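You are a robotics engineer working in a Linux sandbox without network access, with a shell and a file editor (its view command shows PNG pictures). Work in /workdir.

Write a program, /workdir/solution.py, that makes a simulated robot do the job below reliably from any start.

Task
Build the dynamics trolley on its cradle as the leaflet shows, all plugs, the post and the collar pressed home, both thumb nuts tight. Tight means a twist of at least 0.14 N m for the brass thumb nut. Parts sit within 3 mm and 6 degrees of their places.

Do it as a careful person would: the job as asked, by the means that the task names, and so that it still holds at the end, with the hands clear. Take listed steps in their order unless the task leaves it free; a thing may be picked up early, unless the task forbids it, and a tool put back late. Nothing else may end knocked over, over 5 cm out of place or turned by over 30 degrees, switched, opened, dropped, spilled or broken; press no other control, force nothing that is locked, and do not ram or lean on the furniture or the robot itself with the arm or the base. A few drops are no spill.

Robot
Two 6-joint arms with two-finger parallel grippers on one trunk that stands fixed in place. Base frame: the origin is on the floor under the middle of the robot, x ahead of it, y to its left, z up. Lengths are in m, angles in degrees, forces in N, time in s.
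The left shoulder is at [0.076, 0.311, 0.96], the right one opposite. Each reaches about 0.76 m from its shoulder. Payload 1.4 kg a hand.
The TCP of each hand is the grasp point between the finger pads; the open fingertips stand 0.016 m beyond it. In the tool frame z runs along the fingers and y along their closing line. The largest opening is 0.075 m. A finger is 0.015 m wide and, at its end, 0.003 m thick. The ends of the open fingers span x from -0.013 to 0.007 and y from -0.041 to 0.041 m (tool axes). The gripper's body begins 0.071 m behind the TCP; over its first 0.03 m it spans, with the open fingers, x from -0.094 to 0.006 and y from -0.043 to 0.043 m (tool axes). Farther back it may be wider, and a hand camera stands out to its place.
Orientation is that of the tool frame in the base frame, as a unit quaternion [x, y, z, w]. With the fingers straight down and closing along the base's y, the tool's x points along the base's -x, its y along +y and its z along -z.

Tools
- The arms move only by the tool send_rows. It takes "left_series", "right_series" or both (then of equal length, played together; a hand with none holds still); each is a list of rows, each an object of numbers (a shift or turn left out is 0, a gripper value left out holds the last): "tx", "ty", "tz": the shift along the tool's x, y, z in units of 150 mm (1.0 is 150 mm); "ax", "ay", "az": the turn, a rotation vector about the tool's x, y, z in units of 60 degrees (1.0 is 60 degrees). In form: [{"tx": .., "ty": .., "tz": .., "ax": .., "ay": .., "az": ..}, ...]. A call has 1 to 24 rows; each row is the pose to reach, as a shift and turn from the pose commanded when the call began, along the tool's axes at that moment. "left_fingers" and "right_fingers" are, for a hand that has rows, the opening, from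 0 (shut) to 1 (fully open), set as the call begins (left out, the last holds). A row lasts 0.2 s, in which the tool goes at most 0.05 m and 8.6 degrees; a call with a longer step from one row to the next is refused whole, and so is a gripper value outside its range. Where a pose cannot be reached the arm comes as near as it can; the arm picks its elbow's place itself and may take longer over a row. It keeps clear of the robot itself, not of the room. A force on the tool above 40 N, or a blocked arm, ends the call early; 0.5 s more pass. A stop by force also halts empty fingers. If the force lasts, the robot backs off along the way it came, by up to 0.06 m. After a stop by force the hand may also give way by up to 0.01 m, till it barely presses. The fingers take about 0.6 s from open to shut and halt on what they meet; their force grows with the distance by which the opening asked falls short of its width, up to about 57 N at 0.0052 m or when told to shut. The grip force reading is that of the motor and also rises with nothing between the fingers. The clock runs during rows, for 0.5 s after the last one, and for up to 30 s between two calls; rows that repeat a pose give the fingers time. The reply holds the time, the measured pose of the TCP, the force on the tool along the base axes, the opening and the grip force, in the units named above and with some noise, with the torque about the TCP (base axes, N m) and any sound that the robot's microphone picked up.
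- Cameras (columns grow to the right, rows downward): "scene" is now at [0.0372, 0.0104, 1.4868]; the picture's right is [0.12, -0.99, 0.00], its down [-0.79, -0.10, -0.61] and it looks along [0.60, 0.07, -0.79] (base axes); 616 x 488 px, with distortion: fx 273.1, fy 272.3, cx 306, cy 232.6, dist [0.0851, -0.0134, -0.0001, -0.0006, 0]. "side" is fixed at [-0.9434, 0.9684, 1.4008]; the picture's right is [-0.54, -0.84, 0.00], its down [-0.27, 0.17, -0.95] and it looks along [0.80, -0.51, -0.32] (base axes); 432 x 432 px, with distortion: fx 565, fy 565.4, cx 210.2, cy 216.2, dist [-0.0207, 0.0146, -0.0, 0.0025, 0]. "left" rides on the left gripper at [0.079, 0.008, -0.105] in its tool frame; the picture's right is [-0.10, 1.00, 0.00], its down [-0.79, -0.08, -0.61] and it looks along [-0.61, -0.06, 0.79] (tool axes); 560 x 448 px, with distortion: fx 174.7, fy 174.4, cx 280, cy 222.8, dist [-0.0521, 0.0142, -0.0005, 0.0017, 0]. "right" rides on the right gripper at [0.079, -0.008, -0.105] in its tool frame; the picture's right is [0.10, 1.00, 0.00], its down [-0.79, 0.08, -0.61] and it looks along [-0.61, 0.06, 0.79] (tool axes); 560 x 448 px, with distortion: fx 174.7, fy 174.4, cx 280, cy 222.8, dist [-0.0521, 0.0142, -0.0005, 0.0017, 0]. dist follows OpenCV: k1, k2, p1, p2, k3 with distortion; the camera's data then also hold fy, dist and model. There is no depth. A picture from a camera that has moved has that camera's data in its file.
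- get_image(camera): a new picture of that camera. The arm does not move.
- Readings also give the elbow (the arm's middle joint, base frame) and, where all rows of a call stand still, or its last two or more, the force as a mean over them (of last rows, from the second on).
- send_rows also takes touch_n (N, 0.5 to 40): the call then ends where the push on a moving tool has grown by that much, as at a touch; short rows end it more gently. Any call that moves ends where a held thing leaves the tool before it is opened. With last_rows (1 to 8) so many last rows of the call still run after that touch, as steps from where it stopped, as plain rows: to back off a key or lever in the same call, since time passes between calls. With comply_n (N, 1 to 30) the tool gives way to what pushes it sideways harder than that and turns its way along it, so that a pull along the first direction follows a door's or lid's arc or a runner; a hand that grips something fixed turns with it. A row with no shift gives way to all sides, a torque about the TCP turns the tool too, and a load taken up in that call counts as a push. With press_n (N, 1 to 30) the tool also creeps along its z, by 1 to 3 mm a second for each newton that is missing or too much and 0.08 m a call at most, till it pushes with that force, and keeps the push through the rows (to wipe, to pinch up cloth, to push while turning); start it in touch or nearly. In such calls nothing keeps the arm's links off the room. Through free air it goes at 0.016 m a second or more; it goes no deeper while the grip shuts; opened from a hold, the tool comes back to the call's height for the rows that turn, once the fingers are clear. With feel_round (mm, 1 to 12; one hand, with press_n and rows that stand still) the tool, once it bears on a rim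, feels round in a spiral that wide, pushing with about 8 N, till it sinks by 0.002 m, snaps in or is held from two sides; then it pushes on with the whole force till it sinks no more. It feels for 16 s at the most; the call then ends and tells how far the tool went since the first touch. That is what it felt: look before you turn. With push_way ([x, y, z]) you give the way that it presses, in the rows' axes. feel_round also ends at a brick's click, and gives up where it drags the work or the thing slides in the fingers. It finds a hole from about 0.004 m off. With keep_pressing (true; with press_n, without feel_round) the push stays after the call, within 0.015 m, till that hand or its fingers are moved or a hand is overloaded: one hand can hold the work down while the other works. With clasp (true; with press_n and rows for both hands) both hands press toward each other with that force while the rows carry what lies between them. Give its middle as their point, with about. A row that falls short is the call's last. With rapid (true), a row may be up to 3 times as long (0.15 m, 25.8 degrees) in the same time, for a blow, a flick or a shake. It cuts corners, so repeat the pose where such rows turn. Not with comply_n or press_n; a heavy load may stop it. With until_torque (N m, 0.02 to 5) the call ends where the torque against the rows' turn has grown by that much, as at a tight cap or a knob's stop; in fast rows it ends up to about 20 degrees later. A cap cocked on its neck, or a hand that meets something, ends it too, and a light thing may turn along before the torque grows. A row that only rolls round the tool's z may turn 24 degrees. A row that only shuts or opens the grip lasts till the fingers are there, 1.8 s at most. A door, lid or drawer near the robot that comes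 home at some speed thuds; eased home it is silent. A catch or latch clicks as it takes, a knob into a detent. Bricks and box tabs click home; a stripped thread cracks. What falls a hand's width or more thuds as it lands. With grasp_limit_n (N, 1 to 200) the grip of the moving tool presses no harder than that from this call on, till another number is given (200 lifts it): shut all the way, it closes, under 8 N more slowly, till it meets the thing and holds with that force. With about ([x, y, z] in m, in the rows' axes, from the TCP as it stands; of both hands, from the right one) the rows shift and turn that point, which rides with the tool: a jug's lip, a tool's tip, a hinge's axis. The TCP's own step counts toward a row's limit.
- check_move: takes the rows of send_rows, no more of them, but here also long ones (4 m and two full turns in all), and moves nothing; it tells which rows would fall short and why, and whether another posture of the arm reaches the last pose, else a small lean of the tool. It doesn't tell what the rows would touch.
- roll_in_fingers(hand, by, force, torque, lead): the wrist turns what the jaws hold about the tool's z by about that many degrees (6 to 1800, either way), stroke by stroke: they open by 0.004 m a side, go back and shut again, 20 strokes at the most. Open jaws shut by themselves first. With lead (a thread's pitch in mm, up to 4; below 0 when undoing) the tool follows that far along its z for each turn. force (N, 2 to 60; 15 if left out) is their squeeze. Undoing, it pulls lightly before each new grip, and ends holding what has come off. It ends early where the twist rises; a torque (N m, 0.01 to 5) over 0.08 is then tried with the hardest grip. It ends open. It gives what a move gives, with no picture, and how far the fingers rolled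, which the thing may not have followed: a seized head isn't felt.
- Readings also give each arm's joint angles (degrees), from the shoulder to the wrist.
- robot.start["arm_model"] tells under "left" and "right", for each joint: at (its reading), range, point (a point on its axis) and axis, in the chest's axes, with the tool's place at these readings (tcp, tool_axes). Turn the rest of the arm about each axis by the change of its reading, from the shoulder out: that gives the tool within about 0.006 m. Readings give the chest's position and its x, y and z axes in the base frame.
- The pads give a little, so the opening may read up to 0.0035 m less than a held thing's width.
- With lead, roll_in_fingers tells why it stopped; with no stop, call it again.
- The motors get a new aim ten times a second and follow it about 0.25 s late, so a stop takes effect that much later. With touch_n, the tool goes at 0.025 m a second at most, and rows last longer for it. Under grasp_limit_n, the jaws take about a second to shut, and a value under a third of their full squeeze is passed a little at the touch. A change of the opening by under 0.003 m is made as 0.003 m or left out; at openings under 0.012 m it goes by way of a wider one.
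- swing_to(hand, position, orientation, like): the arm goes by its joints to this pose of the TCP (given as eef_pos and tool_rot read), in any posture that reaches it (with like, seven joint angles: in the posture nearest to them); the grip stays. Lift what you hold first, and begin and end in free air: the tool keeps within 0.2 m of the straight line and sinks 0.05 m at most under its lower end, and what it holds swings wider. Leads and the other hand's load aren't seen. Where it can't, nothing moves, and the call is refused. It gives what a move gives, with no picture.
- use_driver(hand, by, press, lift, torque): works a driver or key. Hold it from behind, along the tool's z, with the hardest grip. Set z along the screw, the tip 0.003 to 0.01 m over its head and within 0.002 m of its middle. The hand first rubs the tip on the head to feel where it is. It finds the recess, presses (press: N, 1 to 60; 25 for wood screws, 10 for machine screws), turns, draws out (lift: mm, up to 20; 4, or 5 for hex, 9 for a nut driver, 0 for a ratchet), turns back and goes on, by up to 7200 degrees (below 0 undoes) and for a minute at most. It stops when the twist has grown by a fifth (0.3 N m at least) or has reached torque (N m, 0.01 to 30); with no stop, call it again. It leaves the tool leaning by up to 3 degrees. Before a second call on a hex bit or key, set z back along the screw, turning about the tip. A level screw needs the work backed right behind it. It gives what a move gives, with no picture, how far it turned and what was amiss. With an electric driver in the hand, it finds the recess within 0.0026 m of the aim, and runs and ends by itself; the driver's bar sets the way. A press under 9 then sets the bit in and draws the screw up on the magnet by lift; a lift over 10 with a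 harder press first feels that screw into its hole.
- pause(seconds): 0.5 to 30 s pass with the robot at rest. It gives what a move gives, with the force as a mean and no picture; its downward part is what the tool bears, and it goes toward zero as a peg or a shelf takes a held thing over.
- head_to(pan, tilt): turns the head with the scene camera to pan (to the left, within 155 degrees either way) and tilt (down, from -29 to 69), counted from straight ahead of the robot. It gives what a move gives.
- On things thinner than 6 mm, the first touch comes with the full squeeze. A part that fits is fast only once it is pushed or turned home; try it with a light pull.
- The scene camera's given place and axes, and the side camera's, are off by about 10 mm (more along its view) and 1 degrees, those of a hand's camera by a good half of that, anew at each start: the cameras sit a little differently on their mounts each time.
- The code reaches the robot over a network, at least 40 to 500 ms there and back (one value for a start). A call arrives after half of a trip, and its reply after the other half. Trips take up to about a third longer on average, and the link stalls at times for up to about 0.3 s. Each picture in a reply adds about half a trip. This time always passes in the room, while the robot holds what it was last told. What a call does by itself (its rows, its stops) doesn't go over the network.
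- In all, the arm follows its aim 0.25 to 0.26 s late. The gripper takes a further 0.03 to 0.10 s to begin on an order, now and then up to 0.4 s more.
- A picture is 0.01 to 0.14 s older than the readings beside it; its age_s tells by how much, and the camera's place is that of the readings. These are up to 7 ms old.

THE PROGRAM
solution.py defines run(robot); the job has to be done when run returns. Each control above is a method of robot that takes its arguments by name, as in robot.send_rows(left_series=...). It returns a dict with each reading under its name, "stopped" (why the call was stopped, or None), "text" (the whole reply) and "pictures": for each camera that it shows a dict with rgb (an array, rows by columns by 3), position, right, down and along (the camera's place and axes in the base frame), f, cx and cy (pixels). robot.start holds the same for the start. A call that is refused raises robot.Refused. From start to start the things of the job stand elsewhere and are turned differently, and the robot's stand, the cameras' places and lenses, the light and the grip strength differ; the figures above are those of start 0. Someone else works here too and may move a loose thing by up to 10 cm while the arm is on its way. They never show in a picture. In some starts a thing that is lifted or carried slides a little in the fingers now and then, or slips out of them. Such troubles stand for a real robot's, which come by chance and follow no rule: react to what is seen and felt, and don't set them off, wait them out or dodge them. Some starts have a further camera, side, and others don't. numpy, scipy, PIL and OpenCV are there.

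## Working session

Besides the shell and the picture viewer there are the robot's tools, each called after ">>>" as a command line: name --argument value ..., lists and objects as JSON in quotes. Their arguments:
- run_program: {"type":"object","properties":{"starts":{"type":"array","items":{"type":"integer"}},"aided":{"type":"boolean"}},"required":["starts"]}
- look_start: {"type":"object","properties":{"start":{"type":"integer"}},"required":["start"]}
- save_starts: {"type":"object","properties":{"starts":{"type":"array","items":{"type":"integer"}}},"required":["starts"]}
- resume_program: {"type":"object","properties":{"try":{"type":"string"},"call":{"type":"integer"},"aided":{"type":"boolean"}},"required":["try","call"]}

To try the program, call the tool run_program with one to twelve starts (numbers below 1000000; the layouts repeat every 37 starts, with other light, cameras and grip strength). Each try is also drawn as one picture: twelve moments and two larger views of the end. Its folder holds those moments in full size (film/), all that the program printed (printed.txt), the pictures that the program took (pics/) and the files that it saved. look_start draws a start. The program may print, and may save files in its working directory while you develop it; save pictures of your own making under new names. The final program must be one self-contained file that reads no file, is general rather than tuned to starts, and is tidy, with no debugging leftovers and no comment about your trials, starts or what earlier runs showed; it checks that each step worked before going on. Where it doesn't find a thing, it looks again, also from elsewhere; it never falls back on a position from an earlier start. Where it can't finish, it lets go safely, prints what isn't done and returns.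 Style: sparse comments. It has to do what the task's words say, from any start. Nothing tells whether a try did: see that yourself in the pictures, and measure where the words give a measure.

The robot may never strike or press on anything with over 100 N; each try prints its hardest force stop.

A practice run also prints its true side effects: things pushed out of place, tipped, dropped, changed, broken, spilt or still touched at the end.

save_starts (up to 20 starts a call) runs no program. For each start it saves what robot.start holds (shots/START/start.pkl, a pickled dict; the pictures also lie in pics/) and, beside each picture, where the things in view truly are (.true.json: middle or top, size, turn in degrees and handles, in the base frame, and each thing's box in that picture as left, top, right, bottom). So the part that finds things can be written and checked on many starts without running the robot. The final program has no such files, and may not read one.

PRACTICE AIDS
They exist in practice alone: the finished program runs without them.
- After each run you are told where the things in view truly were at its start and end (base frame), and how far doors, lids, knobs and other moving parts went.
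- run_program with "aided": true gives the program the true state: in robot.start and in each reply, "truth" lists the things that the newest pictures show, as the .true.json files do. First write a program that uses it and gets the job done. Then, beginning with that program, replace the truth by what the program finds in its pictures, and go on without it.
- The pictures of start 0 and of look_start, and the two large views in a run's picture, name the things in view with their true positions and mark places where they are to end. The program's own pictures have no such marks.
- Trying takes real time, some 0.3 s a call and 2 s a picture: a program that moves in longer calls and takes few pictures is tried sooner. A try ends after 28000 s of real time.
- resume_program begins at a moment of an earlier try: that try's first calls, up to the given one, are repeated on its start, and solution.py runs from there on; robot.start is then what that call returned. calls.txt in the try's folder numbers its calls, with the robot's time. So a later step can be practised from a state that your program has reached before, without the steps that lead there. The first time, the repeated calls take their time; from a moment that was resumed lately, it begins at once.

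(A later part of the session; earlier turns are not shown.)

```bash
cd /workdir; cat src/i_plan.py src/b_models.py
```

```text
Grip = collections.namedtuple('Grip', 'hand pose width')
PAD = np.array([(x, 0, z) for x in np.arange(-9.7, 5.6) for z in np.arange(-9.5, 16) if x > -4.5 - (16 - z)])
TIPS = np.array([(-4.7, 0, 16), (5.8, 0, 16)])
PLAY = 7.0


def make_grips(kind):
    """Tool poses in the part's frame with their widths, costs that grow as the hold gets poorer, and a thinned choice."""
    grips = []
    for frame, half, axes in kind.holds:
        for k, degrees, flip in itertools.product(map('xyz'.index, axes), range(0, 360, 10), BOTH):
            closing = flip * np.eye(3)[k]
            ahead = turn(np.eye(3)[k], degrees)[:3, :3] @ np.eye(3)[k - 1]
            facing = np.eye(4)
            facing[:3, :3] = np.c_[np.cross(closing, ahead), closing, ahead]
            reach = np.abs(ahead) @ half
            depths = np.arange(min(reach + 2.5, 13), max(3 - reach, -13), -0.5)
            points = hand_points('left', 2 * half[k] + 4)
            points = points[(points[:, 2] > -25) | (np.arange(len(points)) % 5 == 0)]
            for aside in (1, -2, -5, 4) if len(depths) else ():
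                tools = facing @ np.array([at(aside, 0, depth - 16) for depth in depths])
                deepest = bisect.bisect(tools, False, key=lambda T: kind.shape.distance(apply(frame @ T, points), 3).min() > 1.2)
                for n, T in enumerate(tools[deepest::5 if reach < 9 else 7]):
                    pad = apply(T, PAD)
                    pad = pad[(np.abs(pad) <= np.maximum(half, 2.5)).all(1)]
                    if len(pad) >= 17 and kind.shape.distance(apply(frame @ T, points), 3).min() > 1.2:
                        lever = np.cross(apply(frame, pad.mean(0)) - kind.shape.centre, frame[:3, k])
                        cost = 70 / len(pad) + 0.025 * norm(lever * (1, 1, 1 if kind.flips else 0.3)) + 0.05 * abs(aside - 1)
                        grips.append((frame @ T, 2 * half[k], cost, degrees % 30 == 0 and aside == 1 and n % 2 == 0))
    return tuple(map(np.array, zip(*grips)))


class Stand:
    """How well a hand, with each of some grips, gets at a part in a given pose."""

    def __init__(self, cell, hand, part, pose, grips, widths, lift, strain, rocked=False):
        self.cell, self.hand, self.part, self.widths = cell, hand, part, widths
        self.lifts = np.array([at(z=z) for z in np.arange(0, lift + 8, 8.0)])
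        self.tools = pose @ part.kind.same @ grips[:, None]
        room = np.minimum(hand.room(self.tools), hand.room(self.lifts[-1] @ self.tools))
        for x, y in itertools.product(BOTH, BOTH) if rocked and part.kind.corner.any() else ():
            room = np.minimum(room, hand.room(self.lifts[-1] @ pose @ part.kind.rocked(x, y) @ inv(pose) @ self.tools) + 3)
        lean = np.degrees(np.arccos(np.clip(-self.tools[..., 2, 2], -1, 1)))
        q = np.nan_to_num(np.degrees(hand.joints(self.tools)))
        # A leaning tool and a stretched arm both make the hand soft and clumsy.
        costs = strain * ((lean / 40) ** 2 + 0.006 * np.maximum(60 - q[..., 2], 0) ** 2) + np.abs(q[..., 5]) / 300
        costs += 0.12 * np.maximum(16 - room, 0) + np.maximum(5 - room, 0)
        self.costs, self.room = np.where((room > -2) & (lean < 82), costs, np.inf), room
        i, s = np.nonzero(self.costs < np.inf)
        if len(i):
            gaps = cell.gaps(self.tools[i, s], hand_points(hand.name, widths[i] + PLAY, False), 5, [part])
            self.costs[i, s] += np.where(gaps > 0, 0.1 * (5 - gaps), np.inf)
        self.checked = np.zeros(self.costs.shape, bool)

    def best(self, i):
        """The cost and the tool's pose for one grip, after a close check of the clearance."""
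        while True:
            s = self.costs[i].argmin()
            if self.checked[i, s] or self.costs[i, s] == np.inf:
                return self.costs[i, s], self.tools[i, s]
            points = hand_points(self.hand.name, self.widths[i] + PLAY)
            gap = self.cell.gaps(self.lifts @ self.tools[i, s], points, 5, [self.part]).min()
            self.costs[i, s] += 0.1 * (5 - gap) ** 2 + 6 * max(1.3 - gap, 0) if gap > 0 else np.inf
            self.checked[i, s] = True

    def choice(self, extra, count):
        """The best grips here, no two alike."""
        found = []
        for i in np.argsort(self.costs.min(1) + extra):
            if len(found) >= count or self.costs[i].min() == np.inf:
                break
            unlike = np.abs(self.tools[found, 0, :3] - self.tools[i, 0, :3]) * (25, 25, 25, 1)
            if (unlike.max((1, 2)) > 5.5).all() and self.best(i)[0] < np.inf:
                found.append(i)
        return found


class Planner(Finder):
    """Chooses the grips that bring a part to its seat, from hand to hand if need be."""

    HANDOVER = 3.0

    def plan(self, part, holding=None, whim=0.0):
        """Returns a cost and the grips in turn. holding is the grip in which the part already is; whim varies the choice."""
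        kind, seat = part.kind, part.carrier.pose @ part.place
        poses, widths, costs, plain = kind.grips
        costs = costs + whim * self.belief.random.random(len(costs))
        if holding:
            poses, widths = np.r_[poses, [holding.pose]], np.r_[widths, holding.width]
            costs, plain = np.r_[costs, 0], np.r_[plain, False]
        strain = 1.5 if kind.pressed else 1.0
        seats = {h: Stand(self, h, part, seat, poses, widths, part.travel + 10, strain, True) for h in self.hands}
        queue, order, starts, best = [], itertools.count(), {}, (np.inf, None)
        if holding:
            best = seats[holding.hand].best(len(poses) - 1)[0], [holding]
            starts[holding.hand] = [(0.0, len(poses) - 1, holding)]
        for hand in () if holding else self.hands:
            pick = Stand(self, hand, part, part.pose, poses, widths, 24, 0.5)

            def start(i):
                cost, tool = pick.best(i)
                return cost + costs[i], i, Grip(hand, inv(part.pose) @ tool, widths[i])

            floor = pick.costs.min(1) + seats[hand].costs.min(1) + costs
            for i in np.argsort(floor):
                if floor[i] < best[0] and start(i)[0] + seats[hand].best(i)[0] < best[0]:
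                    best = start(i)[0] + seats[hand].best(i)[0], [start(i)[2]]
            if best[0] > self.HANDOVER + 2:
                starts[hand] = [start(i) for i in pick.choice(costs, 70)]
        if best[0] < self.HANDOVER + 2:
            return best
        ends = {h: seats[h].choice(costs, 70) for h in self.hands}
        least = {h: min([seats[h].best(i)[0] + costs[i] for i in ends[h]], default=np.inf) for h in self.hands}
        rest = {h: self.HANDOVER + min(least[self.other(h)], least[h] + self.HANDOVER + 0.4) for h in self.hands}
        for hand, options in starts.items():
            for cost, i, grip in options:
                heapq.heappush(queue, (cost + rest[hand], next(order), cost, i, [grip], False))
        middle = np.flatnonzero(plain & (costs < 1.6))
        same = kind.same[::2] if kind.round else kind.same
        done = set()
        while queue and queue[0][0] < best[0] and len(done) < 150:
            _, _, cost, i, chain, last = heapq.heappop(queue)
            grip = chain[-1]
            if not last and (grip.hand, i) in done:
                continue
            if len(chain) > 1 and (self.hands_gap(*chain[-2:]) < 2.5 or self.meeting(part, *chain[-2:]) is None):
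                continue
            if last:
                return cost, chain
            done.add((grip.hand, i))
            taker = self.other(grip.hand)
            others = np.union1d(middle if len(chain) < 3 else [], ends[taker]).astype(int)
            tools = same @ poses[others, None]
            gaps = self.rough_gaps(grip, taker, tools, widths[others])
            for n, j in enumerate(others):
                for s in np.argsort(-gaps[n])[:3]:
                    if gaps[n, s] > 2.5:
                        total = cost + self.HANDOVER + costs[j] + 0.15 * (8 - gaps[n, s])
                        longer = chain + [Grip(taker, tools[n, s], widths[j])]
                        if j in ends[taker]:
                            whole = total + seats[taker].best(j)[0]
                            heapq.heappush(queue, (whole, next(order), whole, j, longer, True))
                        if len(chain) < 3:
                            heapq.heappush(queue, (total + rest[taker], next(order), total, j, longer, False))
        return best

    @staticmethod
    def rough_gaps(grip, taker, tools, widths):
        """Distances between a hand that grips and the other hand at many poses."""
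        gaps = np.full(tools.shape[:2], -1.0)
        n, s = np.nonzero(tools[..., :3, 2] @ grip.pose[:3, 2] < 0.6)
        shape = hand_shape(grip.hand.name, round(grip.width + PLAY / 2))
        for fine, stride in ((False, 1), (True, 7)):
            if len(n):
                points = hand_points(taker.name, widths[n] + PLAY / 2, fine)[:, ::stride]
                gaps[n, s] = shape.distance(apply(inv(grip.pose) @ tools[n, s], points), 8).min(1)
                n, s = n[gaps[n, s] > 2.5], s[gaps[n, s] > 2.5]
        return gaps

    @staticmethod
    def hands_gap(first, second):
        """The least distance between two hands on one part, as either opens and backs away."""
        backing, least = np.array([at(z=-z) for z in (0, 10, 22, 40)]), 8
        for one, two in ((first, second), (second, first)):
            points = apply(inv(one.pose) @ two.pose @ backing, hand_points(two.hand.name, two.width + PLAY))
            least = min(least, hand_shape(one.hand.name, round(one.width)).distance(points, 8).min())
            if least < 2.5:
                break
        return least

    def meeting(self, part, giver, taker):
        """A pose of the part over the free table at which both hands hold it at ease, or None."""
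        random = np.random.default_rng(1)
        poses = np.tile(np.eye(4), (2500, 1, 1))
        poses[:, :3, :3] = Rotation.random(len(poses), random).as_matrix()
        poses[:, :3, 3] = random.uniform((-170, -60, 130), (-100, 60, 260), (len(poses), 3)) + self.cradle.pose[:3, 3] * (1, 0.5, 1)
        room = np.minimum(giver.hand.room(poses @ giver.pose), taker.hand.room(poses @ taker.pose))
        good = np.flatnonzero(room > 10)
        poses, room = poses[good], room[good]
        for grip in (giver, taker) if len(good) else ():
            room = np.minimum(room, grip.hand.room(poses @ grip.pose @ at(z=-45)))
        for k in np.argsort(0.05 * poses[:, 2, 3] - np.minimum(room, 28))[:25]:
            tools = [poses[k] @ grip.pose for grip in (giver, taker)]
            free = min(self.gaps(T, hand_points(grip.hand.name, 75), 25, [part]) for T, grip in zip(tools, (giver, taker)))
            joints = giver.hand.joints(tools[0]), taker.hand.joints(tools[1])
            if room[k] > 10 and free >= 25 and self.arms_gap(giver.hand, *joints, 30, links_only=True) >= 20:
                return poses[k]
        return None
GREY, WOOD, PLATE, BROWN = (140, 140, 129), (164, 129, 86), (60, 60, 60), (112, 76, 46)
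BLUE, WHITE, RED, GREEN = (33, 58, 106), (212, 208, 202), (168, 45, 36), (50, 107, 62)
YELLOW, BRASS, BLACK, IRON = (185, 146, 40), (145, 113, 45), (40, 39, 41), (66, 65, 70)
STEEL, ALLOY, FINGER, WALL = (160, 157, 155), (150, 148, 152), (66, 63, 62), (220, 215, 210)
BOTH = (-1, 1)
TABLE = 740.0


def pins(*places):
    return [rod(2, p, span, 2, (215, 213, 215), tip) for p in places for span, tip in (((-7, 0), 2), ((-7, -10), 0.7))]


def room_shapes(x, y):
    """The table top and what stands around it, for a cradle at x, y."""
    top = box((x - 243, x + 555), (y - 733, y + 800), (-30, 0), GREY, drawn=False)
    others = [box((-400, 163), 420, (600, 885), (70, 68, 70), drawn=False),
              box((-500, 2500), 2500, (-10, 0), (80, 80, 82), drawn=False),
              box((x + 560, x + 570), 2500, (0, 2500), WALL, drawn=False),
              box((-500, 1300), (y - 745, y - 733), (0, 2500), WALL, drawn=False),
              box((-500, 1300), (2000, 2010), (0, 2500), WALL, drawn=False),
              Solid([(x + d, y + s * 270, TABLE + z) for d, z in ((165, 0), (330, 0), (230, 260), (330, 260)) for s in BOTH],
                    (215, 208, 195), drawn=False),
              box((x + 25, x + 285), (y + 495, y + 780), (TABLE, TABLE + 50), None)]
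    return Shape(top), Shape(*others)


def cradle_shape():
    solids = [box(147.7, 58.5, (0, 15.5), PLATE), box(130, 24.6, (15.5, 35.1), BROWN)]
    for s in BOTH:
        solids.append(box((s * 130.5, s * 138.7), 24.6, (15.5, 39.2), BROWN))
        solids += [box((s * 37.5, s * 52.6), (t * 29.5, t * 36.5), (15.5, 39.2), BROWN) for t in BOTH]
    return Shape(*solids)


def chassis_shape():
    solids = [box(130, 29, (35.1, 38.8), BLUE)]
    for s, end, shade in ((-1, WHITE, (85, 82, 76)), (1, RED, (75, 12, 12))):
        solids += [box((s * 110, s * 130), 29, (38.8, 50.7), end), box(84.6, (s * 24.1, s * 29), (38.8, 50.7), BLUE),
                   rod(2, (s * 52, 0), (38.8, 65), 8, BLUE), rod(2, (s * 52, 0), (65, 82.7), 3, STEEL),
                   box((s * 31, s * 33.3), 17.8, (38.8, 47), BLUE, drawn=False)]
        for t in BOTH:
            x, wall = s * 88 + t * 12.5, (t * 24.1, t * 29)
            solids += [box((x - 7.2, x + 7.2), 8.6, (38.8, 49.2), BLUE), hole(x, 0, 49.2, 2.7, (8, 13, 26)),
                       hole(s * 120, t * 9, 50.7, 2.7, shade), box((s * 91.4, s * 110), wall, (38.8, 50.7), BLUE),
                       box((s * 84.6, s * 91.4), wall, (38.8, 43.7), (185, 182, 176)),
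                       box((s * 13, s * 31), (t * 15.6, t * 17.8), (38.8, 47), BLUE, drawn=False)]
    return Shape(*solids)


@functools.lru_cache(64)
def hand_shape(hand, opening):
    """The gripper in its tool frame, with its camera and wrist."""
    levels = [(16, 5.8, -4.7, -0.25, 2.4), (6, 6.2, -15.6, -0.05, 3.9), (-4, 5, -23.7, 0.2, 6.5),
              (-16, 6.5, -35.4, 1.1, 8.6), (-30, 6, -47, 1.7, 15), (-50, 6.5, -80, 2, 28)]
    side = 7.8 if hand == 'left' else -7.8
    solids = [box((-94, 7), 44, (-102, -57), None), rod(2, (-44, 0), (-205, -102), 33, None),
              box((-12, 74), (side - 5, side + 5), (-120, -109), None),
              box((73, 100), (side - 13, side + 13), (-129, -106), None)]
    for s in BOTH:
        rings = [[(x, s * (opening / 2 + y), z) for x, y in ((front, face), (front, out), (back, face), (back, 0.4 * face + 0.6 * out))]
                 for z, front, back, face, out in levels]
        solids += [Solid(rings[k] + rings[k + 1], FINGER, drawn=k < 4) for k in range(5)]
        solids.append(box((-92, 7), (s * (opening / 2 + 2), s * (opening / 2 + 29)), (-70, -50), None))
    return Shape(*solids)


@functools.lru_cache(None)
def hand_skin(hand, fine):
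    """Points on the shut gripper, and the side to which each goes as it opens."""
    shape = hand_shape(hand, 20)
    frame, fingers = Shape(*shape.solids[:4]), Shape(*shape.solids[4:])
    if fine:
        tips, rest = fingers.skin(2.5), fingers.skin(6)
        points = [frame.skin(11), tips[tips[:, 2] > -6], rest[rest[:, 2] <= -6]]
    else:
        corners = np.unique(fingers.corners, axis=0)
        points = [Shape(shape.solids[0], shape.solids[3]).corners, corners[np.isin(corners[:, 2], (16, 6, -16, -50))]]
    side = np.r_[np.zeros(len(points[0])), np.sign(np.vstack(points[1:])[:, 1])][:, None] * EY
    return np.vstack(points) - 10 * side, side


def hand_points(hand, opening, fine=True):
    points, side = hand_skin(hand, fine)
    return points + side * np.asarray(opening)[..., None, None] / 2


class Kind:
    """A sort of part. holds: (pose, half sizes, axes along which the fingers may close).

    turns: how many turns about z leave it unchanged. weight is in N. shows: the least score that it has in a picture.
    corner: the slopes along x and y with which it is lowered. poke: the opening of fingers that press on its top.
    falls: the height over its seat from which it slides home by itself. play: how far off its seat it still goes in.
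    """

    def __init__(self, solids, holds, turns, pressed=False, play=0.65, weight=0.15, flips=False, shows=0.25, corner=(0, 0), poke=0, falls=2):
        self.shape = Shape(*solids)
        self.holds, self.pressed, self.play, self.weight, self.falls = holds, pressed, play, weight, falls
        self.round, self.flips, self.shows = turns > 2, flips, shows
        self.same = np.array([turn(EZ, 360 * k / turns) @ turn(EX, 180 * f) for f in range(1 + flips) for k in range(turns)])
        self.colour, self.corner, self.poke = solids[0].colour, np.r_[corner, 0], poke

    def rocked(self, x, y):
        """The turn that takes the corner on those sides down."""
        return step(np.r_[0, 0, 0, np.cross(EZ, self.corner * (x, y, 0))])

    def grips(self):
        return make_grips(self)


def disc(radius, height, bore, colour, shade, **kw):
    solids = [rod(2, (0, 0), (0, height), radius, colour), hole(0, 0, height, bore, shade)]
    return Kind(solids, [(at(z=height / 2), (0, radius, height / 2), 'y')], 24, **kw)


def make_kinds():
    plug = pins((0, -9), (0, 9))
    block = [(at(0, y, 8.8), (8.7, 7.7, 8.8), 'x') for y in (-8, 8)] + [(at(z=8.8), (8.7, 15.7, 8.8), 'xy')]
    wheels = [rod(2, (0, 0), (-36.5, 36.5), 2.4, (135, 130, 128))]
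    for s in BOTH:
        wheels += [rod(2, (0, 0), (s * 36.5, s * 43.8), 23, BLACK), rod(2, (0, 0), (s * 36.4, s * 43.9), 19.8, (190, 183, 172)),
                   rod(2, (0, 0), (s * 31, s * 36.5), 5, (180, 173, 162), drawn=False)]
    deck = [box(105, 27, (0, 6.2), ALLOY), rod(2, (0, 0), (6.2, 13.8), 12.8, BLACK), hole(0, 0, 13.8, 4, (12, 12, 12)),
            box((-100, -80), 20, (6.2, 11), GREEN)]
    for s in BOTH:
        deck += [hole(s * 52, 0, 6.2, 3.3, (60, 55, 52)), hole(-90, s * 9, 11, 2.5, (18, 50, 25))]
    boss = [(turn(EZ, yaw) @ at(z=10), (12.8, 0, 3.8), 'x') for yaw in range(-60, 61, 15)]
    ring = rod(2, (-14, 0), (7.9, 10.1), 8, None)
    return {
        'wheel set': Kind(wheels, [(at(z=16.5), (0, 2.4, 8), 'y'), (at(z=40.1), (0, 23, 3.6), 'y'),
                                   (at(15, 0, 40.1), (7, 10, 3.7), 'z')], 24, weight=0.4, flips=True),
        'ballast': Kind([box(30, 15, (0, 20), IRON)], [(at(z=10), (30, 15, 10), 'xy')], 2, weight=2.6, corner=(0.05, 0.1)),
        'keeper': Kind([box(19.8, 8.6, (0, 14), YELLOW)] + pins((-12.5, 0), (12.5, 0)),
                       [(at(z=7), (19.8, 8.6, 7), 'xyz'), (at(11, 0, 7), (8.8, 8.6, 7), 'y')], 2, True, 1.1),
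        'tow eye': Kind([box(8.7, 15.7, (0, 17.6), WHITE, shade=0.3), ring] + plug, block, 1, True, 1.1),
        'buffer': Kind([box(8.7, 15.7, (0, 17.6), RED), rod(0, (0, 9), (8.7, 18), 3.8, STEEL),
                        rod(0, (0, 9), (18, 27.3), 7.8, BLACK)] + plug, block, 1, True, 1.1),
        'deck': Kind(deck, [(at(z=3.1), (15, 27, 3.1), 'y'), *boss], 1, weight=1.5),
        'nut': Kind([rod(2, (0, 0), (4, 14), 10.8, BRASS), rod(2, (0, 0), (0, 4), 7, BRASS), hole(0, 0, 14, 3.2, (45, 30, 10))],
                    [(at(z=9), (0, 10.5, 5), 'y')], 24),
        'post': Kind([rod(2, (0, 0), span, radius, (128, 124, 122), shiny=True) for span, radius in (((0, 46), 5.6), ((-13, 0), 3.8))],
                     [(at(z=30), (0, 5.6, 15), 'y')], 24, True, shows=-1),
        'brass mass': disc(24, 7, 6.5, BRASS, (110, 85, 55), weight=1, falls=10),
        'red mass': disc(24, 11, 6.5, RED, (80, 25, 20), weight=1, falls=10),
        'clip': Kind([box(9.6, 13.8, (0, 15.4), GREEN), box(14.8, 7, (12, 31.8), GREEN)] + plug,
                     [(at(z=23), (14.8, 7, 8.8), 'xy'), (at(z=7.5), (9.6, 13.8, 7.5), 'xy')], 2, True, 1.1),
        'collar': disc(12, 14, 6.4, (52, 51, 54), (20, 18, 17), pressed=True, poke=15),
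        'card': Kind([box(45, 1, (0, 25.8), BLACK)] + [box((s * 20.2, s * 45), 1, (25.8, 55), BLACK) for s in BOTH],
                     [(at(32.6, 0, 42), (12.4, 1, 13), 'y'), (at(z=19), (18, 1, 6.8), 'y')], 2, falls=8),
    }


ON_ITS_WHEELS = turn(EX, 90)
BOARD = box(125, 140, (0, 22), WOOD)
BOARDS = [
    ([box((s * 60, s * 85), (76, 124), (22, 32), WOOD, drawn=False) for s in BOTH]
     + [hole(83 + s * 12.5, y, 22, 3.3, (55, 38, 20)) for s in BOTH for y in (-105, -45)],
     [('deck', at(0, 100, 32)), ('ballast', at(-60, 35, 22)), ('wheel set', at(-76, -75, 45) @ ON_ITS_WHEELS),
      ('wheel set', at(2, -75, 45) @ ON_ITS_WHEELS), ('keeper', at(83, -45, 22)), ('keeper', at(83, -105, 22))]),
    ([box(30, (110 + s * 1.5, 110 + s * 9), (22, 34), (160, 120, 78)) for s in BOTH],
     [('card', at(0, 110, 22)), ('clip', at(-85, 45, 22)), ('tow eye', at(-5, 45, 22)), ('buffer', at(65, 45, 22)),
      ('brass mass', at(-80, -25, 32)), ('brass mass', at(0, -25, 32)), ('red mass', at(80, -25, 32)),
      ('nut', at(-85, -100, 22)), ('nut', at(-20, -100, 22)), ('collar', at(35, -100, 22)), ('post', at(85, -100, 22))]),
]
# The leaflet's steps: the part, what carries it, its place there, and its way from the first touch to that place.
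STEPS = [
    ('wheel set', 'chassis', at(88, 0, 46.2) @ ON_ITS_WHEELS, 8), ('wheel set', 'chassis', at(-88, 0, 46.2) @ ON_ITS_WHEELS, 8),
    ('ballast', 'chassis', at(0, 0, 38.8), 8),
    ('keeper', 'chassis', at(88, 0, 49.2), 10), ('keeper', 'chassis', at(-88, 0, 49.2), 10),
    ('tow eye', 'chassis', at(-120, 0, 50.7), 10), ('buffer', 'chassis', at(120, 0, 50.7), 10),
    ('deck', 'chassis', at(0, 0, 65), 17.7),
    ('nut', 'chassis', at(-52, 0, 77), 5.8), ('nut', 'chassis', at(52, 0, 77), 5.8),
    ('post', 'deck', at(0, 0, 13.8), 13),
    ('brass mass', 'deck', at(0, 0, 13.8), 46), ('brass mass', 'deck', at(0, 0, 20.8), 39), ('red mass', 'deck', at(0, 0, 27.8), 32),
    ('clip', 'deck', at(-90, 0, 11), 10), ('collar', 'deck', at(0, 0, 38.8), 21),
    ('card', 'clip', at(0, 0, 15.4), 16.4),
]
```

```bash
cd /workdir; cat src/a_geom.py src/c_view.py src/d_chain.py
```

```text
"""Builds the dynamics trolley. Lengths are in mm, poses are 4 x 4 matrices."""
import bisect
import collections
import contextlib
import functools
import heapq
import itertools

import cv2
import numpy as np
from scipy.optimize import least_squares
from scipy.spatial import ConvexHull
from scipy.spatial.transform import Rotation

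EX, EY, EZ = np.eye(3)
HANDS = ('left', 'right')


def at(x=0.0, y=0.0, z=0.0):
    T = np.eye(4)
    T[:3, 3] = x, y, z
    return T


def step(d):
    """The pose for a shift d[:3] and a rotation vector d[3:]."""
    T = at(*d[:3])
    T[:3, :3] = cv2.Rodrigues(np.array(d[3:], float))[0]
    return T


def rotvec(R):
    w = np.array([R[2, 1] - R[1, 2], R[0, 2] - R[2, 0], R[1, 0] - R[0, 1]]) / 2
    s, c = np.linalg.norm(w), (R[0, 0] + R[1, 1] + R[2, 2] - 1) / 2
    if s > 1e-6:
        return w * np.arctan2(s, c) / s
    return w if c > 0 else Rotation.from_matrix(R[:3, :3]).as_rotvec()


def unstep(T):
    return np.r_[T[:3, 3], rotvec(T)]


def turn(axis, degrees):
    return step(np.r_[0, 0, 0, np.asarray(axis) * np.radians(degrees)])


def inv(T):
    out = T.copy()
    out[..., :3, :3] = np.swapaxes(T[..., :3, :3], -1, -2)
    out[..., :3, 3:] = -out[..., :3, :3] @ T[..., :3, 3:]
    return out


def apply(T, points):
    if T.ndim == 2:
        return np.asarray(points) @ T[:3, :3].T + T[:3, 3]
    return points @ np.swapaxes(T[..., :3, :3], -1, -2) + T[..., None, :3, 3]


def blend(A, B, share):
    return A @ step(unstep(inv(A) @ B) * share)


def angle(A, B):
    return np.degrees(np.linalg.norm(rotvec(A[:3, :3].T @ B[:3, :3])))


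def norm(v):
    return np.linalg.norm(v, axis=-1)


def unit(v):
    return v / np.maximum(norm(v)[..., None], 1e-12)


def bell(x):
    return np.exp(-0.5 * x * x)


def skew(v):
    return np.array([[0, -v[2], v[1]], [v[2], 0, -v[0]], [-v[1], v[0], 0]])


def twist_map(T):
    """Maps a small step in the frame T to a twist about the world's origin."""
    R = T[:3, :3]
    return np.block([[R, skew(T[:3, 3]) @ R], [np.zeros((3, 3)), R]])


class Solid:
    """A convex piece of one colour. Colour None hides what lies behind it.

    A shiny piece mirrors its surroundings; shade tells by how much light and shadow may change its tone."""

    def __init__(self, corners, colour, drawn=True, hard=True, shiny=False, shade=0.0):
        self.corners = np.array(corners, float)
        self.colour, self.shiny, self.shade = colour, shiny, shade
        self.drawn = drawn and colour is not None
        self.hard = hard
        self.hull = ConvexHull(self.corners)
        eq = self.hull.equations
        self.planes = eq[np.unique(eq.round(5) + 0.0, axis=0, return_index=True)[1]]

    def edges(self):
        """Corner pairs with the normals of the two faces that meet there."""
        hull = self.hull
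        for a, (simplex, others) in enumerate(zip(hull.simplices, hull.neighbors)):
            for k, b in enumerate(others):
                n, m = hull.equations[a, :3], hull.equations[b, :3]
                if a < b and n @ m < 0.9999:
                    yield simplex[k - 1], simplex[k - 2], n, m


def box(x, y, z, colour, **kw):
    """Each extent is a pair of bounds or a half width."""
    spans = [(-s, s) if np.isscalar(s) else s for s in (x, y, z)]
    return Solid(list(itertools.product(*spans)), colour, **kw)


def rod(axis, centre, span, radius, colour, tip=None, **kw):
    """A cylinder or cone along axis 0, 1 or 2; centre gives the two other coordinates."""
    a = np.linspace(0, 2 * np.pi, 32 if radius > 8 else 20, endpoint=False)
    ring = np.c_[np.cos(a), np.sin(a)]
    ends = zip(span, (radius, radius if tip is None else tip))
    return Solid(np.vstack([np.insert(ring * r + centre, axis, h, 1) for h, r in ends]), colour, **kw)


def hole(x, y, z, radius, colour):
    return rod(2, (x, y), (z - 0.1, z + 0.05), radius, colour, hard=False)


class Shape:
    def __init__(self, *solids):
        self.solids = solids
        self.corners = np.vstack([s.corners for s in solids])
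        self.low = np.array([s.corners.min(0) for s in solids])
        self.high = np.array([s.corners.max(0) for s in solids])
        self.centres = (self.low + self.high) / 2
        self.radii = norm(self.high - self.low) / 2
        self.centre = (self.low.min(0) + self.high.max(0)) / 2
        self.radius = norm(self.corners - self.centre).max()
        self.colours = np.array([s.colour or (-1, -1, -1) for s in solids], float)
        self.finish = np.array([(s.shiny, s.shade) for s in solids])
        rows, first = [], 0
        for k, s in enumerate(solids):
            for i, j, n, m in s.edges() if s.drawn else ():
                length = norm(s.corners[j] - s.corners[i])
                count = int(length / 0.9) + 1
                t = (np.arange(count) + 0.5) / count
                rows.append(np.c_[t, np.tile(np.r_[first + i, first + j, k, length / count, n, m], (count, 1))])
            first += len(s.corners)
        rows = np.vstack(rows) if rows else np.zeros((0, 11))
        self.share, self.ends, self.owner = rows[:, :1], rows[:, 1:3].astype(int), rows[:, 3].astype(int)
        self.length, self.faces = rows[:, 4], rows[:, 5:].reshape(-1, 2, 3)
        a, b = self.corners[self.ends.T]
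        self.points, self.tangents = a + (b - a) * self.share, unit(b - a)
        self._skins = {}

    def skin(self, spacing):
        """Points on the surface, for clearance checks."""
        if spacing not in self._skins:
            hard = [s for s in self.solids if s.hard]
            points = [s.corners for s in hard]
            for tri in np.vstack([s.corners[s.hull.simplices] for s in hard]):
                n = int(norm(tri - np.roll(tri, 1, 0)).max() / spacing) + 1
                points.append(np.array([(i, j, n - i - j) for i in range(n + 1) for j in range(n + 1 - i)]) / n @ tri)
            points = np.vstack(points)
            self._skins[spacing] = points[np.unique(np.round(points / spacing) + 0.0, axis=0, return_index=True)[1]]
        return self._skins[spacing]

    def distance(self, points, limit):
        """Lower bounds of the points' distances to the shape, at most limit; negative inside."""
        out = np.full(points.shape[:-1], float(limit))
        near = ((points > self.low.min(0) - limit) & (points < self.high.max(0) + limit)).all(-1)
        if near.any():
            points, best = points[near], out[near]
            for k in np.flatnonzero((self.low - limit < points.max(0)).all(1) & (self.high + limit > points.min(0)).all(1)):
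                solid = self.solids[k]
                gap = np.maximum(self.low[k] - points, points - self.high[k])
                close = np.flatnonzero(np.maximum(np.maximum(gap[:, 0], gap[:, 1]), gap[:, 2]) < best)
                if solid.hard and len(close):
                    inner = (solid.planes[:, :3] @ points[close].T + solid.planes[:, 3:]).max(0)
                    inner = np.where(inner > 0, np.maximum(inner, norm(np.maximum(gap[close], 0))), inner)
                    best[close] = np.minimum(best[close], inner)
            out[near] = best
        return out


def cast(origin, rays, bodies):
    """For each ray the first hit among (shape, pose) pairs: body, solid and colour, as lit from above."""
    depth = np.full(len(rays), np.inf)
    body, solid = np.full((2, len(rays)), -1)
    colour = np.full((len(rays), 3), -1.0)
    for b, (shape, T) in enumerate(bodies):
        o = (origin - T[:3, 3]) @ T[:3, :3]
        c = shape.centre - o
        chosen = np.arange(len(rays))
        if c @ c > shape.radius ** 2:
            chosen = np.flatnonzero(rays @ (T[:3, :3] @ c) > np.sqrt(c @ c - shape.radius ** 2))
            if not len(chosen):
                continue
        d = rays[chosen] @ T[:3, :3]
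        c = shape.centres - o
        reach = (c * c).sum(1) - shape.radii ** 2
        near = c @ d.T > np.where(reach > 0, np.sqrt(np.abs(reach)), -np.inf)[:, None]
        for k in np.flatnonzero(near.any(1)):
            planes = shape.solids[k].planes
            rate = planes[:, :3] @ d[near[k]].T
            t = -(planes[:, :3] @ o + planes[:, 3])[:, None] / np.where(rate == 0, 1e-12, rate)
            entries = np.where(rate < 0, t, -np.inf)
            enter = entries.max(0)
            i = chosen[near[k]]
            hit = (enter > 0) & (enter < np.where(rate < 0, np.inf, t).min(0)) & (enter < depth[i])
            i, light = i[hit], 0.79 + 0.28 * (planes[entries[:, hit].argmax(0), :3] @ T[2, :3])
            depth[i], body[i], solid[i], colour[i] = enter[hit], b, k, shape.colours[k] * light[:, None]
    return body, solid, colour
def tone(rgb):
    """Log brightness and two log colour ratios; their differences ignore exposure and tint."""
    log = np.log(rgb + np.float32(14))
    return log @ np.array([[0.2, 0.9, -0.45], [0.25, -0.9, -0.45], [0.1, 0, 0.9]], np.float32)


def likeness(tones, colour):
    return np.exp(-0.5 * (((tones - tone(np.array(colour))) / (0.25, 0.16, 0.22)) ** 2).sum(-1))


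def lookup(image, uv):
    flat = np.asarray(uv, np.float32).reshape(-1, 2)
    padded = np.zeros((len(flat) // 512 * 512 + 512, 2), np.float32)
    padded[:len(flat)] = flat
    out = cv2.remap(image, padded.reshape(-1, 512, 2), None, cv2.INTER_LINEAR, borderMode=cv2.BORDER_REPLICATE)
    return out.reshape(len(padded), -1)[:len(flat)].reshape(uv.shape[:-1] + (-1,))


class Picture:
    def __init__(self, data):
        self.rgb = np.asarray(data['rgb'], np.float32)
        self.f = np.array([data['f'], data.get('fy', data['f'])])
        self.middle = np.array([data['cx'], data['cy']])
        self.dist = np.array(data.get('dist', np.zeros(5)), float)
        self.size = np.array(self.rgb.shape[1::-1])
        self.stated = at(*np.array(data['position']) * 1000)
        self.stated[:3, :3] = Rotation.from_matrix(np.c_[data['right'], data['down'], data['along']]).as_matrix()
        self._tones = {}

    def tones(self, blur):
        if blur not in self._tones:
            self._tones[blur] = tone(cv2.GaussianBlur(self.rgb, (0, 0), blur))
        return self._tones[blur]

    def project(self, points):
        """Pixels of points in the camera's frame."""
        z = np.maximum(points[..., 2], 1e-3)
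        x, y = np.clip(points[..., 0] / z, -3, 3), np.clip(points[..., 1] / z, -3, 3)
        k1, k2, p1, p2, k3 = self.dist
        r2 = x * x + y * y
        s = np.minimum(r2, 5.0 if self.f[0] < 200 else 2.6)
        gain = 1 + s * (k1 + s * (k2 + s * k3))
        u = x * gain + 2 * p1 * x * y + p2 * (r2 + 2 * x * x)
        v = y * gain + 2 * p2 * x * y + p1 * (r2 + 2 * y * y)
        return np.stack([u, v], -1) * self.f + self.middle

    def rays(self, uv):
        K = np.array([[self.f[0], 0, self.middle[0]], [0, self.f[1], self.middle[1]], [0, 0, 1]])
        xy = cv2.undistortPoints(np.asarray(uv, float).reshape(-1, 1, 2), K, self.dist)[:, 0]
        return unit(np.c_[xy, np.ones(len(xy))])

    def slopes(self, camera, points):
        """Pixels of world points, and their change with a shift of the points."""
        local = apply(inv(camera), points)
        uv = self.project(local)
        return uv, np.stack([self.project(local + 0.01 * e) - uv for e in camera[:3, :3]], -1) * 100

    def inside(self, uv, margin=3):
        return ((uv > margin) & (uv < self.size - 1 - margin)).all(-1)


class Outline:
    """The visible colour edges of some of the bodies, as a camera should show them."""

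    def __init__(self, picture, camera, bodies, wanted, spacing=2.0, width=1.6):
        eye, back = camera[:3, 3], inv(camera)
        parts = []
        for b in wanted:
            shape, T = bodies[b]
            sight = shape.points - apply(inv(T), eye)
            facing = np.einsum('nkj,nj->nk', shape.faces, sight) < 0
            k = np.flatnonzero(np.where(shape.finish[shape.owner, 1] > 0, facing.any(1), facing[:, 0] != facing[:, 1]))
            local = apply(back @ T, shape.points[k])
            seen = (local[:, 2] > 15) & picture.inside(picture.project(local))
            k, local = k[seen], local[seen]
            ahead = picture.project(local + 0.01 * shape.tangents[k] @ (back @ T)[:3, :3].T)
            run = np.cumsum(norm(ahead - picture.project(local)) * 100 * shape.length[k]) / spacing
            k = k[np.diff(np.floor(run), prepend=0) > 0]
            out = unit(np.cross(shape.tangents[k], sight[k]))
            out *= np.sign((out * shape.faces[k].sum(1)).sum(1))[:, None]
            R = T[:3, :3].T
            parts.append((np.full(len(k), b), shape.owner[k], *shape.finish[shape.owner[k]].T,
                          apply(T, shape.points[k]), shape.tangents[k] @ R, out @ R))
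        body, owner, shiny, shade, points, tangents, out = map(np.concatenate, zip(*parts))
        uv, slope = picture.slopes(camera, points)
        along = unit(np.einsum('nij,nj->ni', slope, tangents))
        normal = np.c_[-along[:, 1], along[:, 0]]
        rate = np.einsum('ni,nij,nj->n', normal, slope, out)
        normal *= np.sign(rate)[:, None]
        offsets = np.array([-width, -0.4, 0.4, width])[:, None, None] / np.maximum(np.abs(rate), 0.05)[:, None]
        hit, solid, colour = cast(eye, unit(points + offsets * out - eye).reshape(-1, 3), bodies)
        hit, solid, colour = hit.reshape(4, -1), solid.reshape(4, -1), colour.reshape(4, -1, 3)
        inner, outer = 0.4 * colour[0] + 0.6 * colour[1], 0.6 * colour[2] + 0.4 * colour[3]
        keep = (hit[1] == body) & (solid[1] == owner) & (colour[:, :, 0] >= 0).all(0)
        # At its rim a shiny piece shows what lies behind it, dimmed.
        mirrors = shiny > 0
        inner[mirrors] = 0.78 * outer[mirrors]
        keep &= np.where(mirrors, outer.mean(1) > 90, norm(tone(np.abs(colour[2])) - tone(np.abs(colour[1]))) + shade > 0.17)
        self.picture = picture
        self.body, self.points, self.shade = body[keep], points[keep], shade[keep].astype(np.float32)
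        self.uv, self.slope, self.normal = uv[keep], slope[keep], normal[keep]
        self.inner, self.outer = inner[keep], outer[keep]
        self.contrast = tone(self.outer.astype(np.float32)) - tone(self.inner.astype(np.float32))

    def motion(self):
        """How each edge point's pixel follows a twist of its body about the world's origin."""
        return np.concatenate([self.slope, np.cross(self.points[:, None], self.slope)], 2)

    def contrasts(self, uv, blur, reach, pick=slice(None)):
        """The contrasts that the picture has at uv, and the nearest ones that the edges could have."""
        tones, shift = self.picture.tones(blur), self.normal[pick] * reach
        found = lookup(tones, uv + shift) - lookup(tones, uv - shift)
        wanted = np.broadcast_to(self.contrast[pick], found.shape).copy()
        wanted[..., 0] += np.clip(found[..., 0] - wanted[..., 0], -self.shade[pick], self.shade[pick])
        return found, wanted

    def match(self, uv=None, blur=0.7, reach=1.5, pick=slice(None)):
        """Per edge point, from 1 where the picture has the expected contrast down to -1."""
        found, wanted = self.contrasts(self.uv[pick] if uv is None else uv, blur, reach, pick)
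        squares = np.einsum('...i,...i->...', found, found) + np.einsum('...i,...i->...', wanted, wanted)
        return 2 * np.einsum('...i,...i->...', found, wanted) / (squares + 0.004 + 0.04 * self.shade[pick])

    def measure(self, uv, reach):
        """How far each edge lies from uv along its normal, in pixels, and a weight for that."""
        s = np.arange(-reach - 1.0, reach + 1.01, 0.5)
        side = np.c_[self.normal[:, 1], -self.normal[:, 0]][:, None] * 0.7
        line = uv[:, None] + s[:, None] * self.normal[:, None]
        rgb = sum(lookup(self.picture.rgb, line + k * side) for k in (-1, 0, 1)) / 3
        darker = self.contrasts(uv, 0.7, reach + 0.5)[1][:, :1] - self.contrast[:, :1]
        inner = (self.inner + 14) * np.exp(-darker / 0.55) - 14
        change, grey = self.outer - inner, unit(self.outer + inner)
        way = change - 0.6 * grey * (change * grey).sum(1, keepdims=True)
        profile = np.einsum('nsc,nc->ns', rgb, way / ((way * change).sum(1, keepdims=True) + 1))
        rise = profile[:, 2:] - profile[:, :-2]
        mid = rise[:, 1:-1]
        peak = (mid >= rise[:, :-2]) & (mid >= rise[:, 2:])
        k = np.argmax(peak * np.minimum(mid, 0.6) * np.exp(-0.5 * (s[2:-2] / reach) ** 2), 1)
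        n = np.arange(len(k))
        a, b, c = rise[n, k], rise[n, k + 1], rise[n, k + 2]
        offset = s[k + 2] + 0.25 * np.clip((a - c) / np.minimum(a - 2 * b + c, -1e-6), -1, 1)
        weight = peak[n, k] * np.clip(b / 0.2, 0, 1) * np.clip(b * norm(change) / 14, 0, 1)
        return offset, weight * np.clip(self.match(uv + offset[:, None] * self.normal) * 2, 0, 1)
class Chain:
    """The kinematics of one arm."""

    STRAIGHT = np.radians([0, 0, 90, 0, 90, 0])

    def __init__(self, model, chest):
        self.used = norm(np.array(model['axis'])) > 0.5
        self.limits = np.radians(model['range'])[self.used]
        # Turned farther inward, the arm meets the neck.
        self.limits[0, 1] = np.radians(64)
        self.zero = np.radians(model['at'])[self.used]
        self.points = (np.array(model['point'])[self.used] + chest) * 1000
        self.axes = unit(np.array(model['axis'])[self.used])
        self.tool = at(*(np.array(model['tcp']) + chest) * 1000)
        self.tool[:3, :3] = Rotation.from_matrix(np.transpose(model['tool_axes'])).as_matrix()
        self.tool, self.points, self.axes = self.frames(self.STRAIGHT)
        self.zero = self.STRAIGHT
        self.signs = np.sign((self.axes * [EZ, -EY, -EY, -EY, EZ, EX]).sum(1))
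        self.wrist = np.r_[self.points[4, :2], self.points[5, 2]]

    def frames(self, q):
        """The tool's pose, and a point on each joint's axis with its direction."""
        R, t = np.eye(3), np.zeros(3)
        points, axes = np.empty((2, 6, 3))
        for j, (point, axis) in enumerate(zip(self.points, self.axes)):
            points[j], axes[j] = R @ point + t, R @ axis
            R = R @ cv2.Rodrigues(axis * (q[j] - self.zero[j]))[0]
            t = points[j] - R @ point
        T = at(*t)
        T[:3, :3] = R
        return T @ self.tool, points, axes

    def pose(self, q):
        return self.frames(q)[0]

    def jacobian(self, q, point=np.zeros(3)):
        """Shift of a point that rides with the tool, and the tool's turn, for each joint."""
        _, points, axes = self.frames(q)
        return np.vstack([np.cross(axes, point - points).T, axes.T])

    def solve(self, T):
        """Joint angles for one or many poses; NaN where the arm is too short."""
        D = T @ inv(self.tool)
        ahead, side = D[..., :3, 0], D[..., :3, 1]
        wrist = D[..., :3, :3] @ self.wrist + D[..., :3, 3]
        flat = (wrist - self.points[0])[..., :2] @ [1, 1j]
        yaw = np.angle(flat)
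        aim = ahead[..., :2] @ [1, 1j] * np.exp(-1j * yaw)
        pitch = np.arctan2(ahead[..., 2], aim.real)
        shoulder, elbow, hand, end = np.vstack([self.points[1:4], self.wrist])[:, ::2] @ [1, 1j]
        upper, fore = elbow - shoulder, hand - elbow
        goal = self.points[0, 0] + np.abs(flat) + 1j * wrist[..., 2] - shoulder - (end - hand) * np.exp(1j * pitch)
        cosine = (np.abs(goal) ** 2 - abs(upper) ** 2 - abs(fore) ** 2) / (2 * abs(upper * fore))
        bend = -np.arccos(np.where(np.abs(cosine) <= 1, cosine, np.nan)) - np.angle(fore / upper)
        with np.errstate(invalid='ignore'):
            lift = np.angle(goal / (upper + fore * np.exp(1j * bend)))
        up = np.stack([-np.sin(pitch) * np.cos(yaw), -np.sin(pitch) * np.sin(yaw), np.cos(pitch)], -1)
        roll = np.arctan2((side * up).sum(-1), (side * np.cross(up, ahead)).sum(-1))
        angles = np.stack([yaw, lift, bend, pitch - lift - bend, np.arcsin(np.clip(aim.imag, -1, 1)), roll], -1)
        return self.STRAIGHT + ((angles + np.pi) % (2 * np.pi) - np.pi) * self.signs

    def bounds(self, ease=0):
        """The joints' ranges without the awkward postures; ease lets a posture be so much more awkward."""
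        low = np.array([-100, -60, 30, -90, 15, -180]) - ease * np.array([1, 1, 0.6, 1, 1, 1])
        high = np.array([100, 110, 160, 90, 165, 180]) + ease
        return np.maximum(self.limits[:, 0], np.radians(low)), np.minimum(self.limits[:, 1], np.radians(high))

    def room(self, q, ease=0):
        """Degrees left to the nearest bound."""
        low, high = self.bounds(ease)
        return np.nan_to_num(np.degrees(np.minimum(q - low, high - q).min(-1)), nan=-99.0)
```

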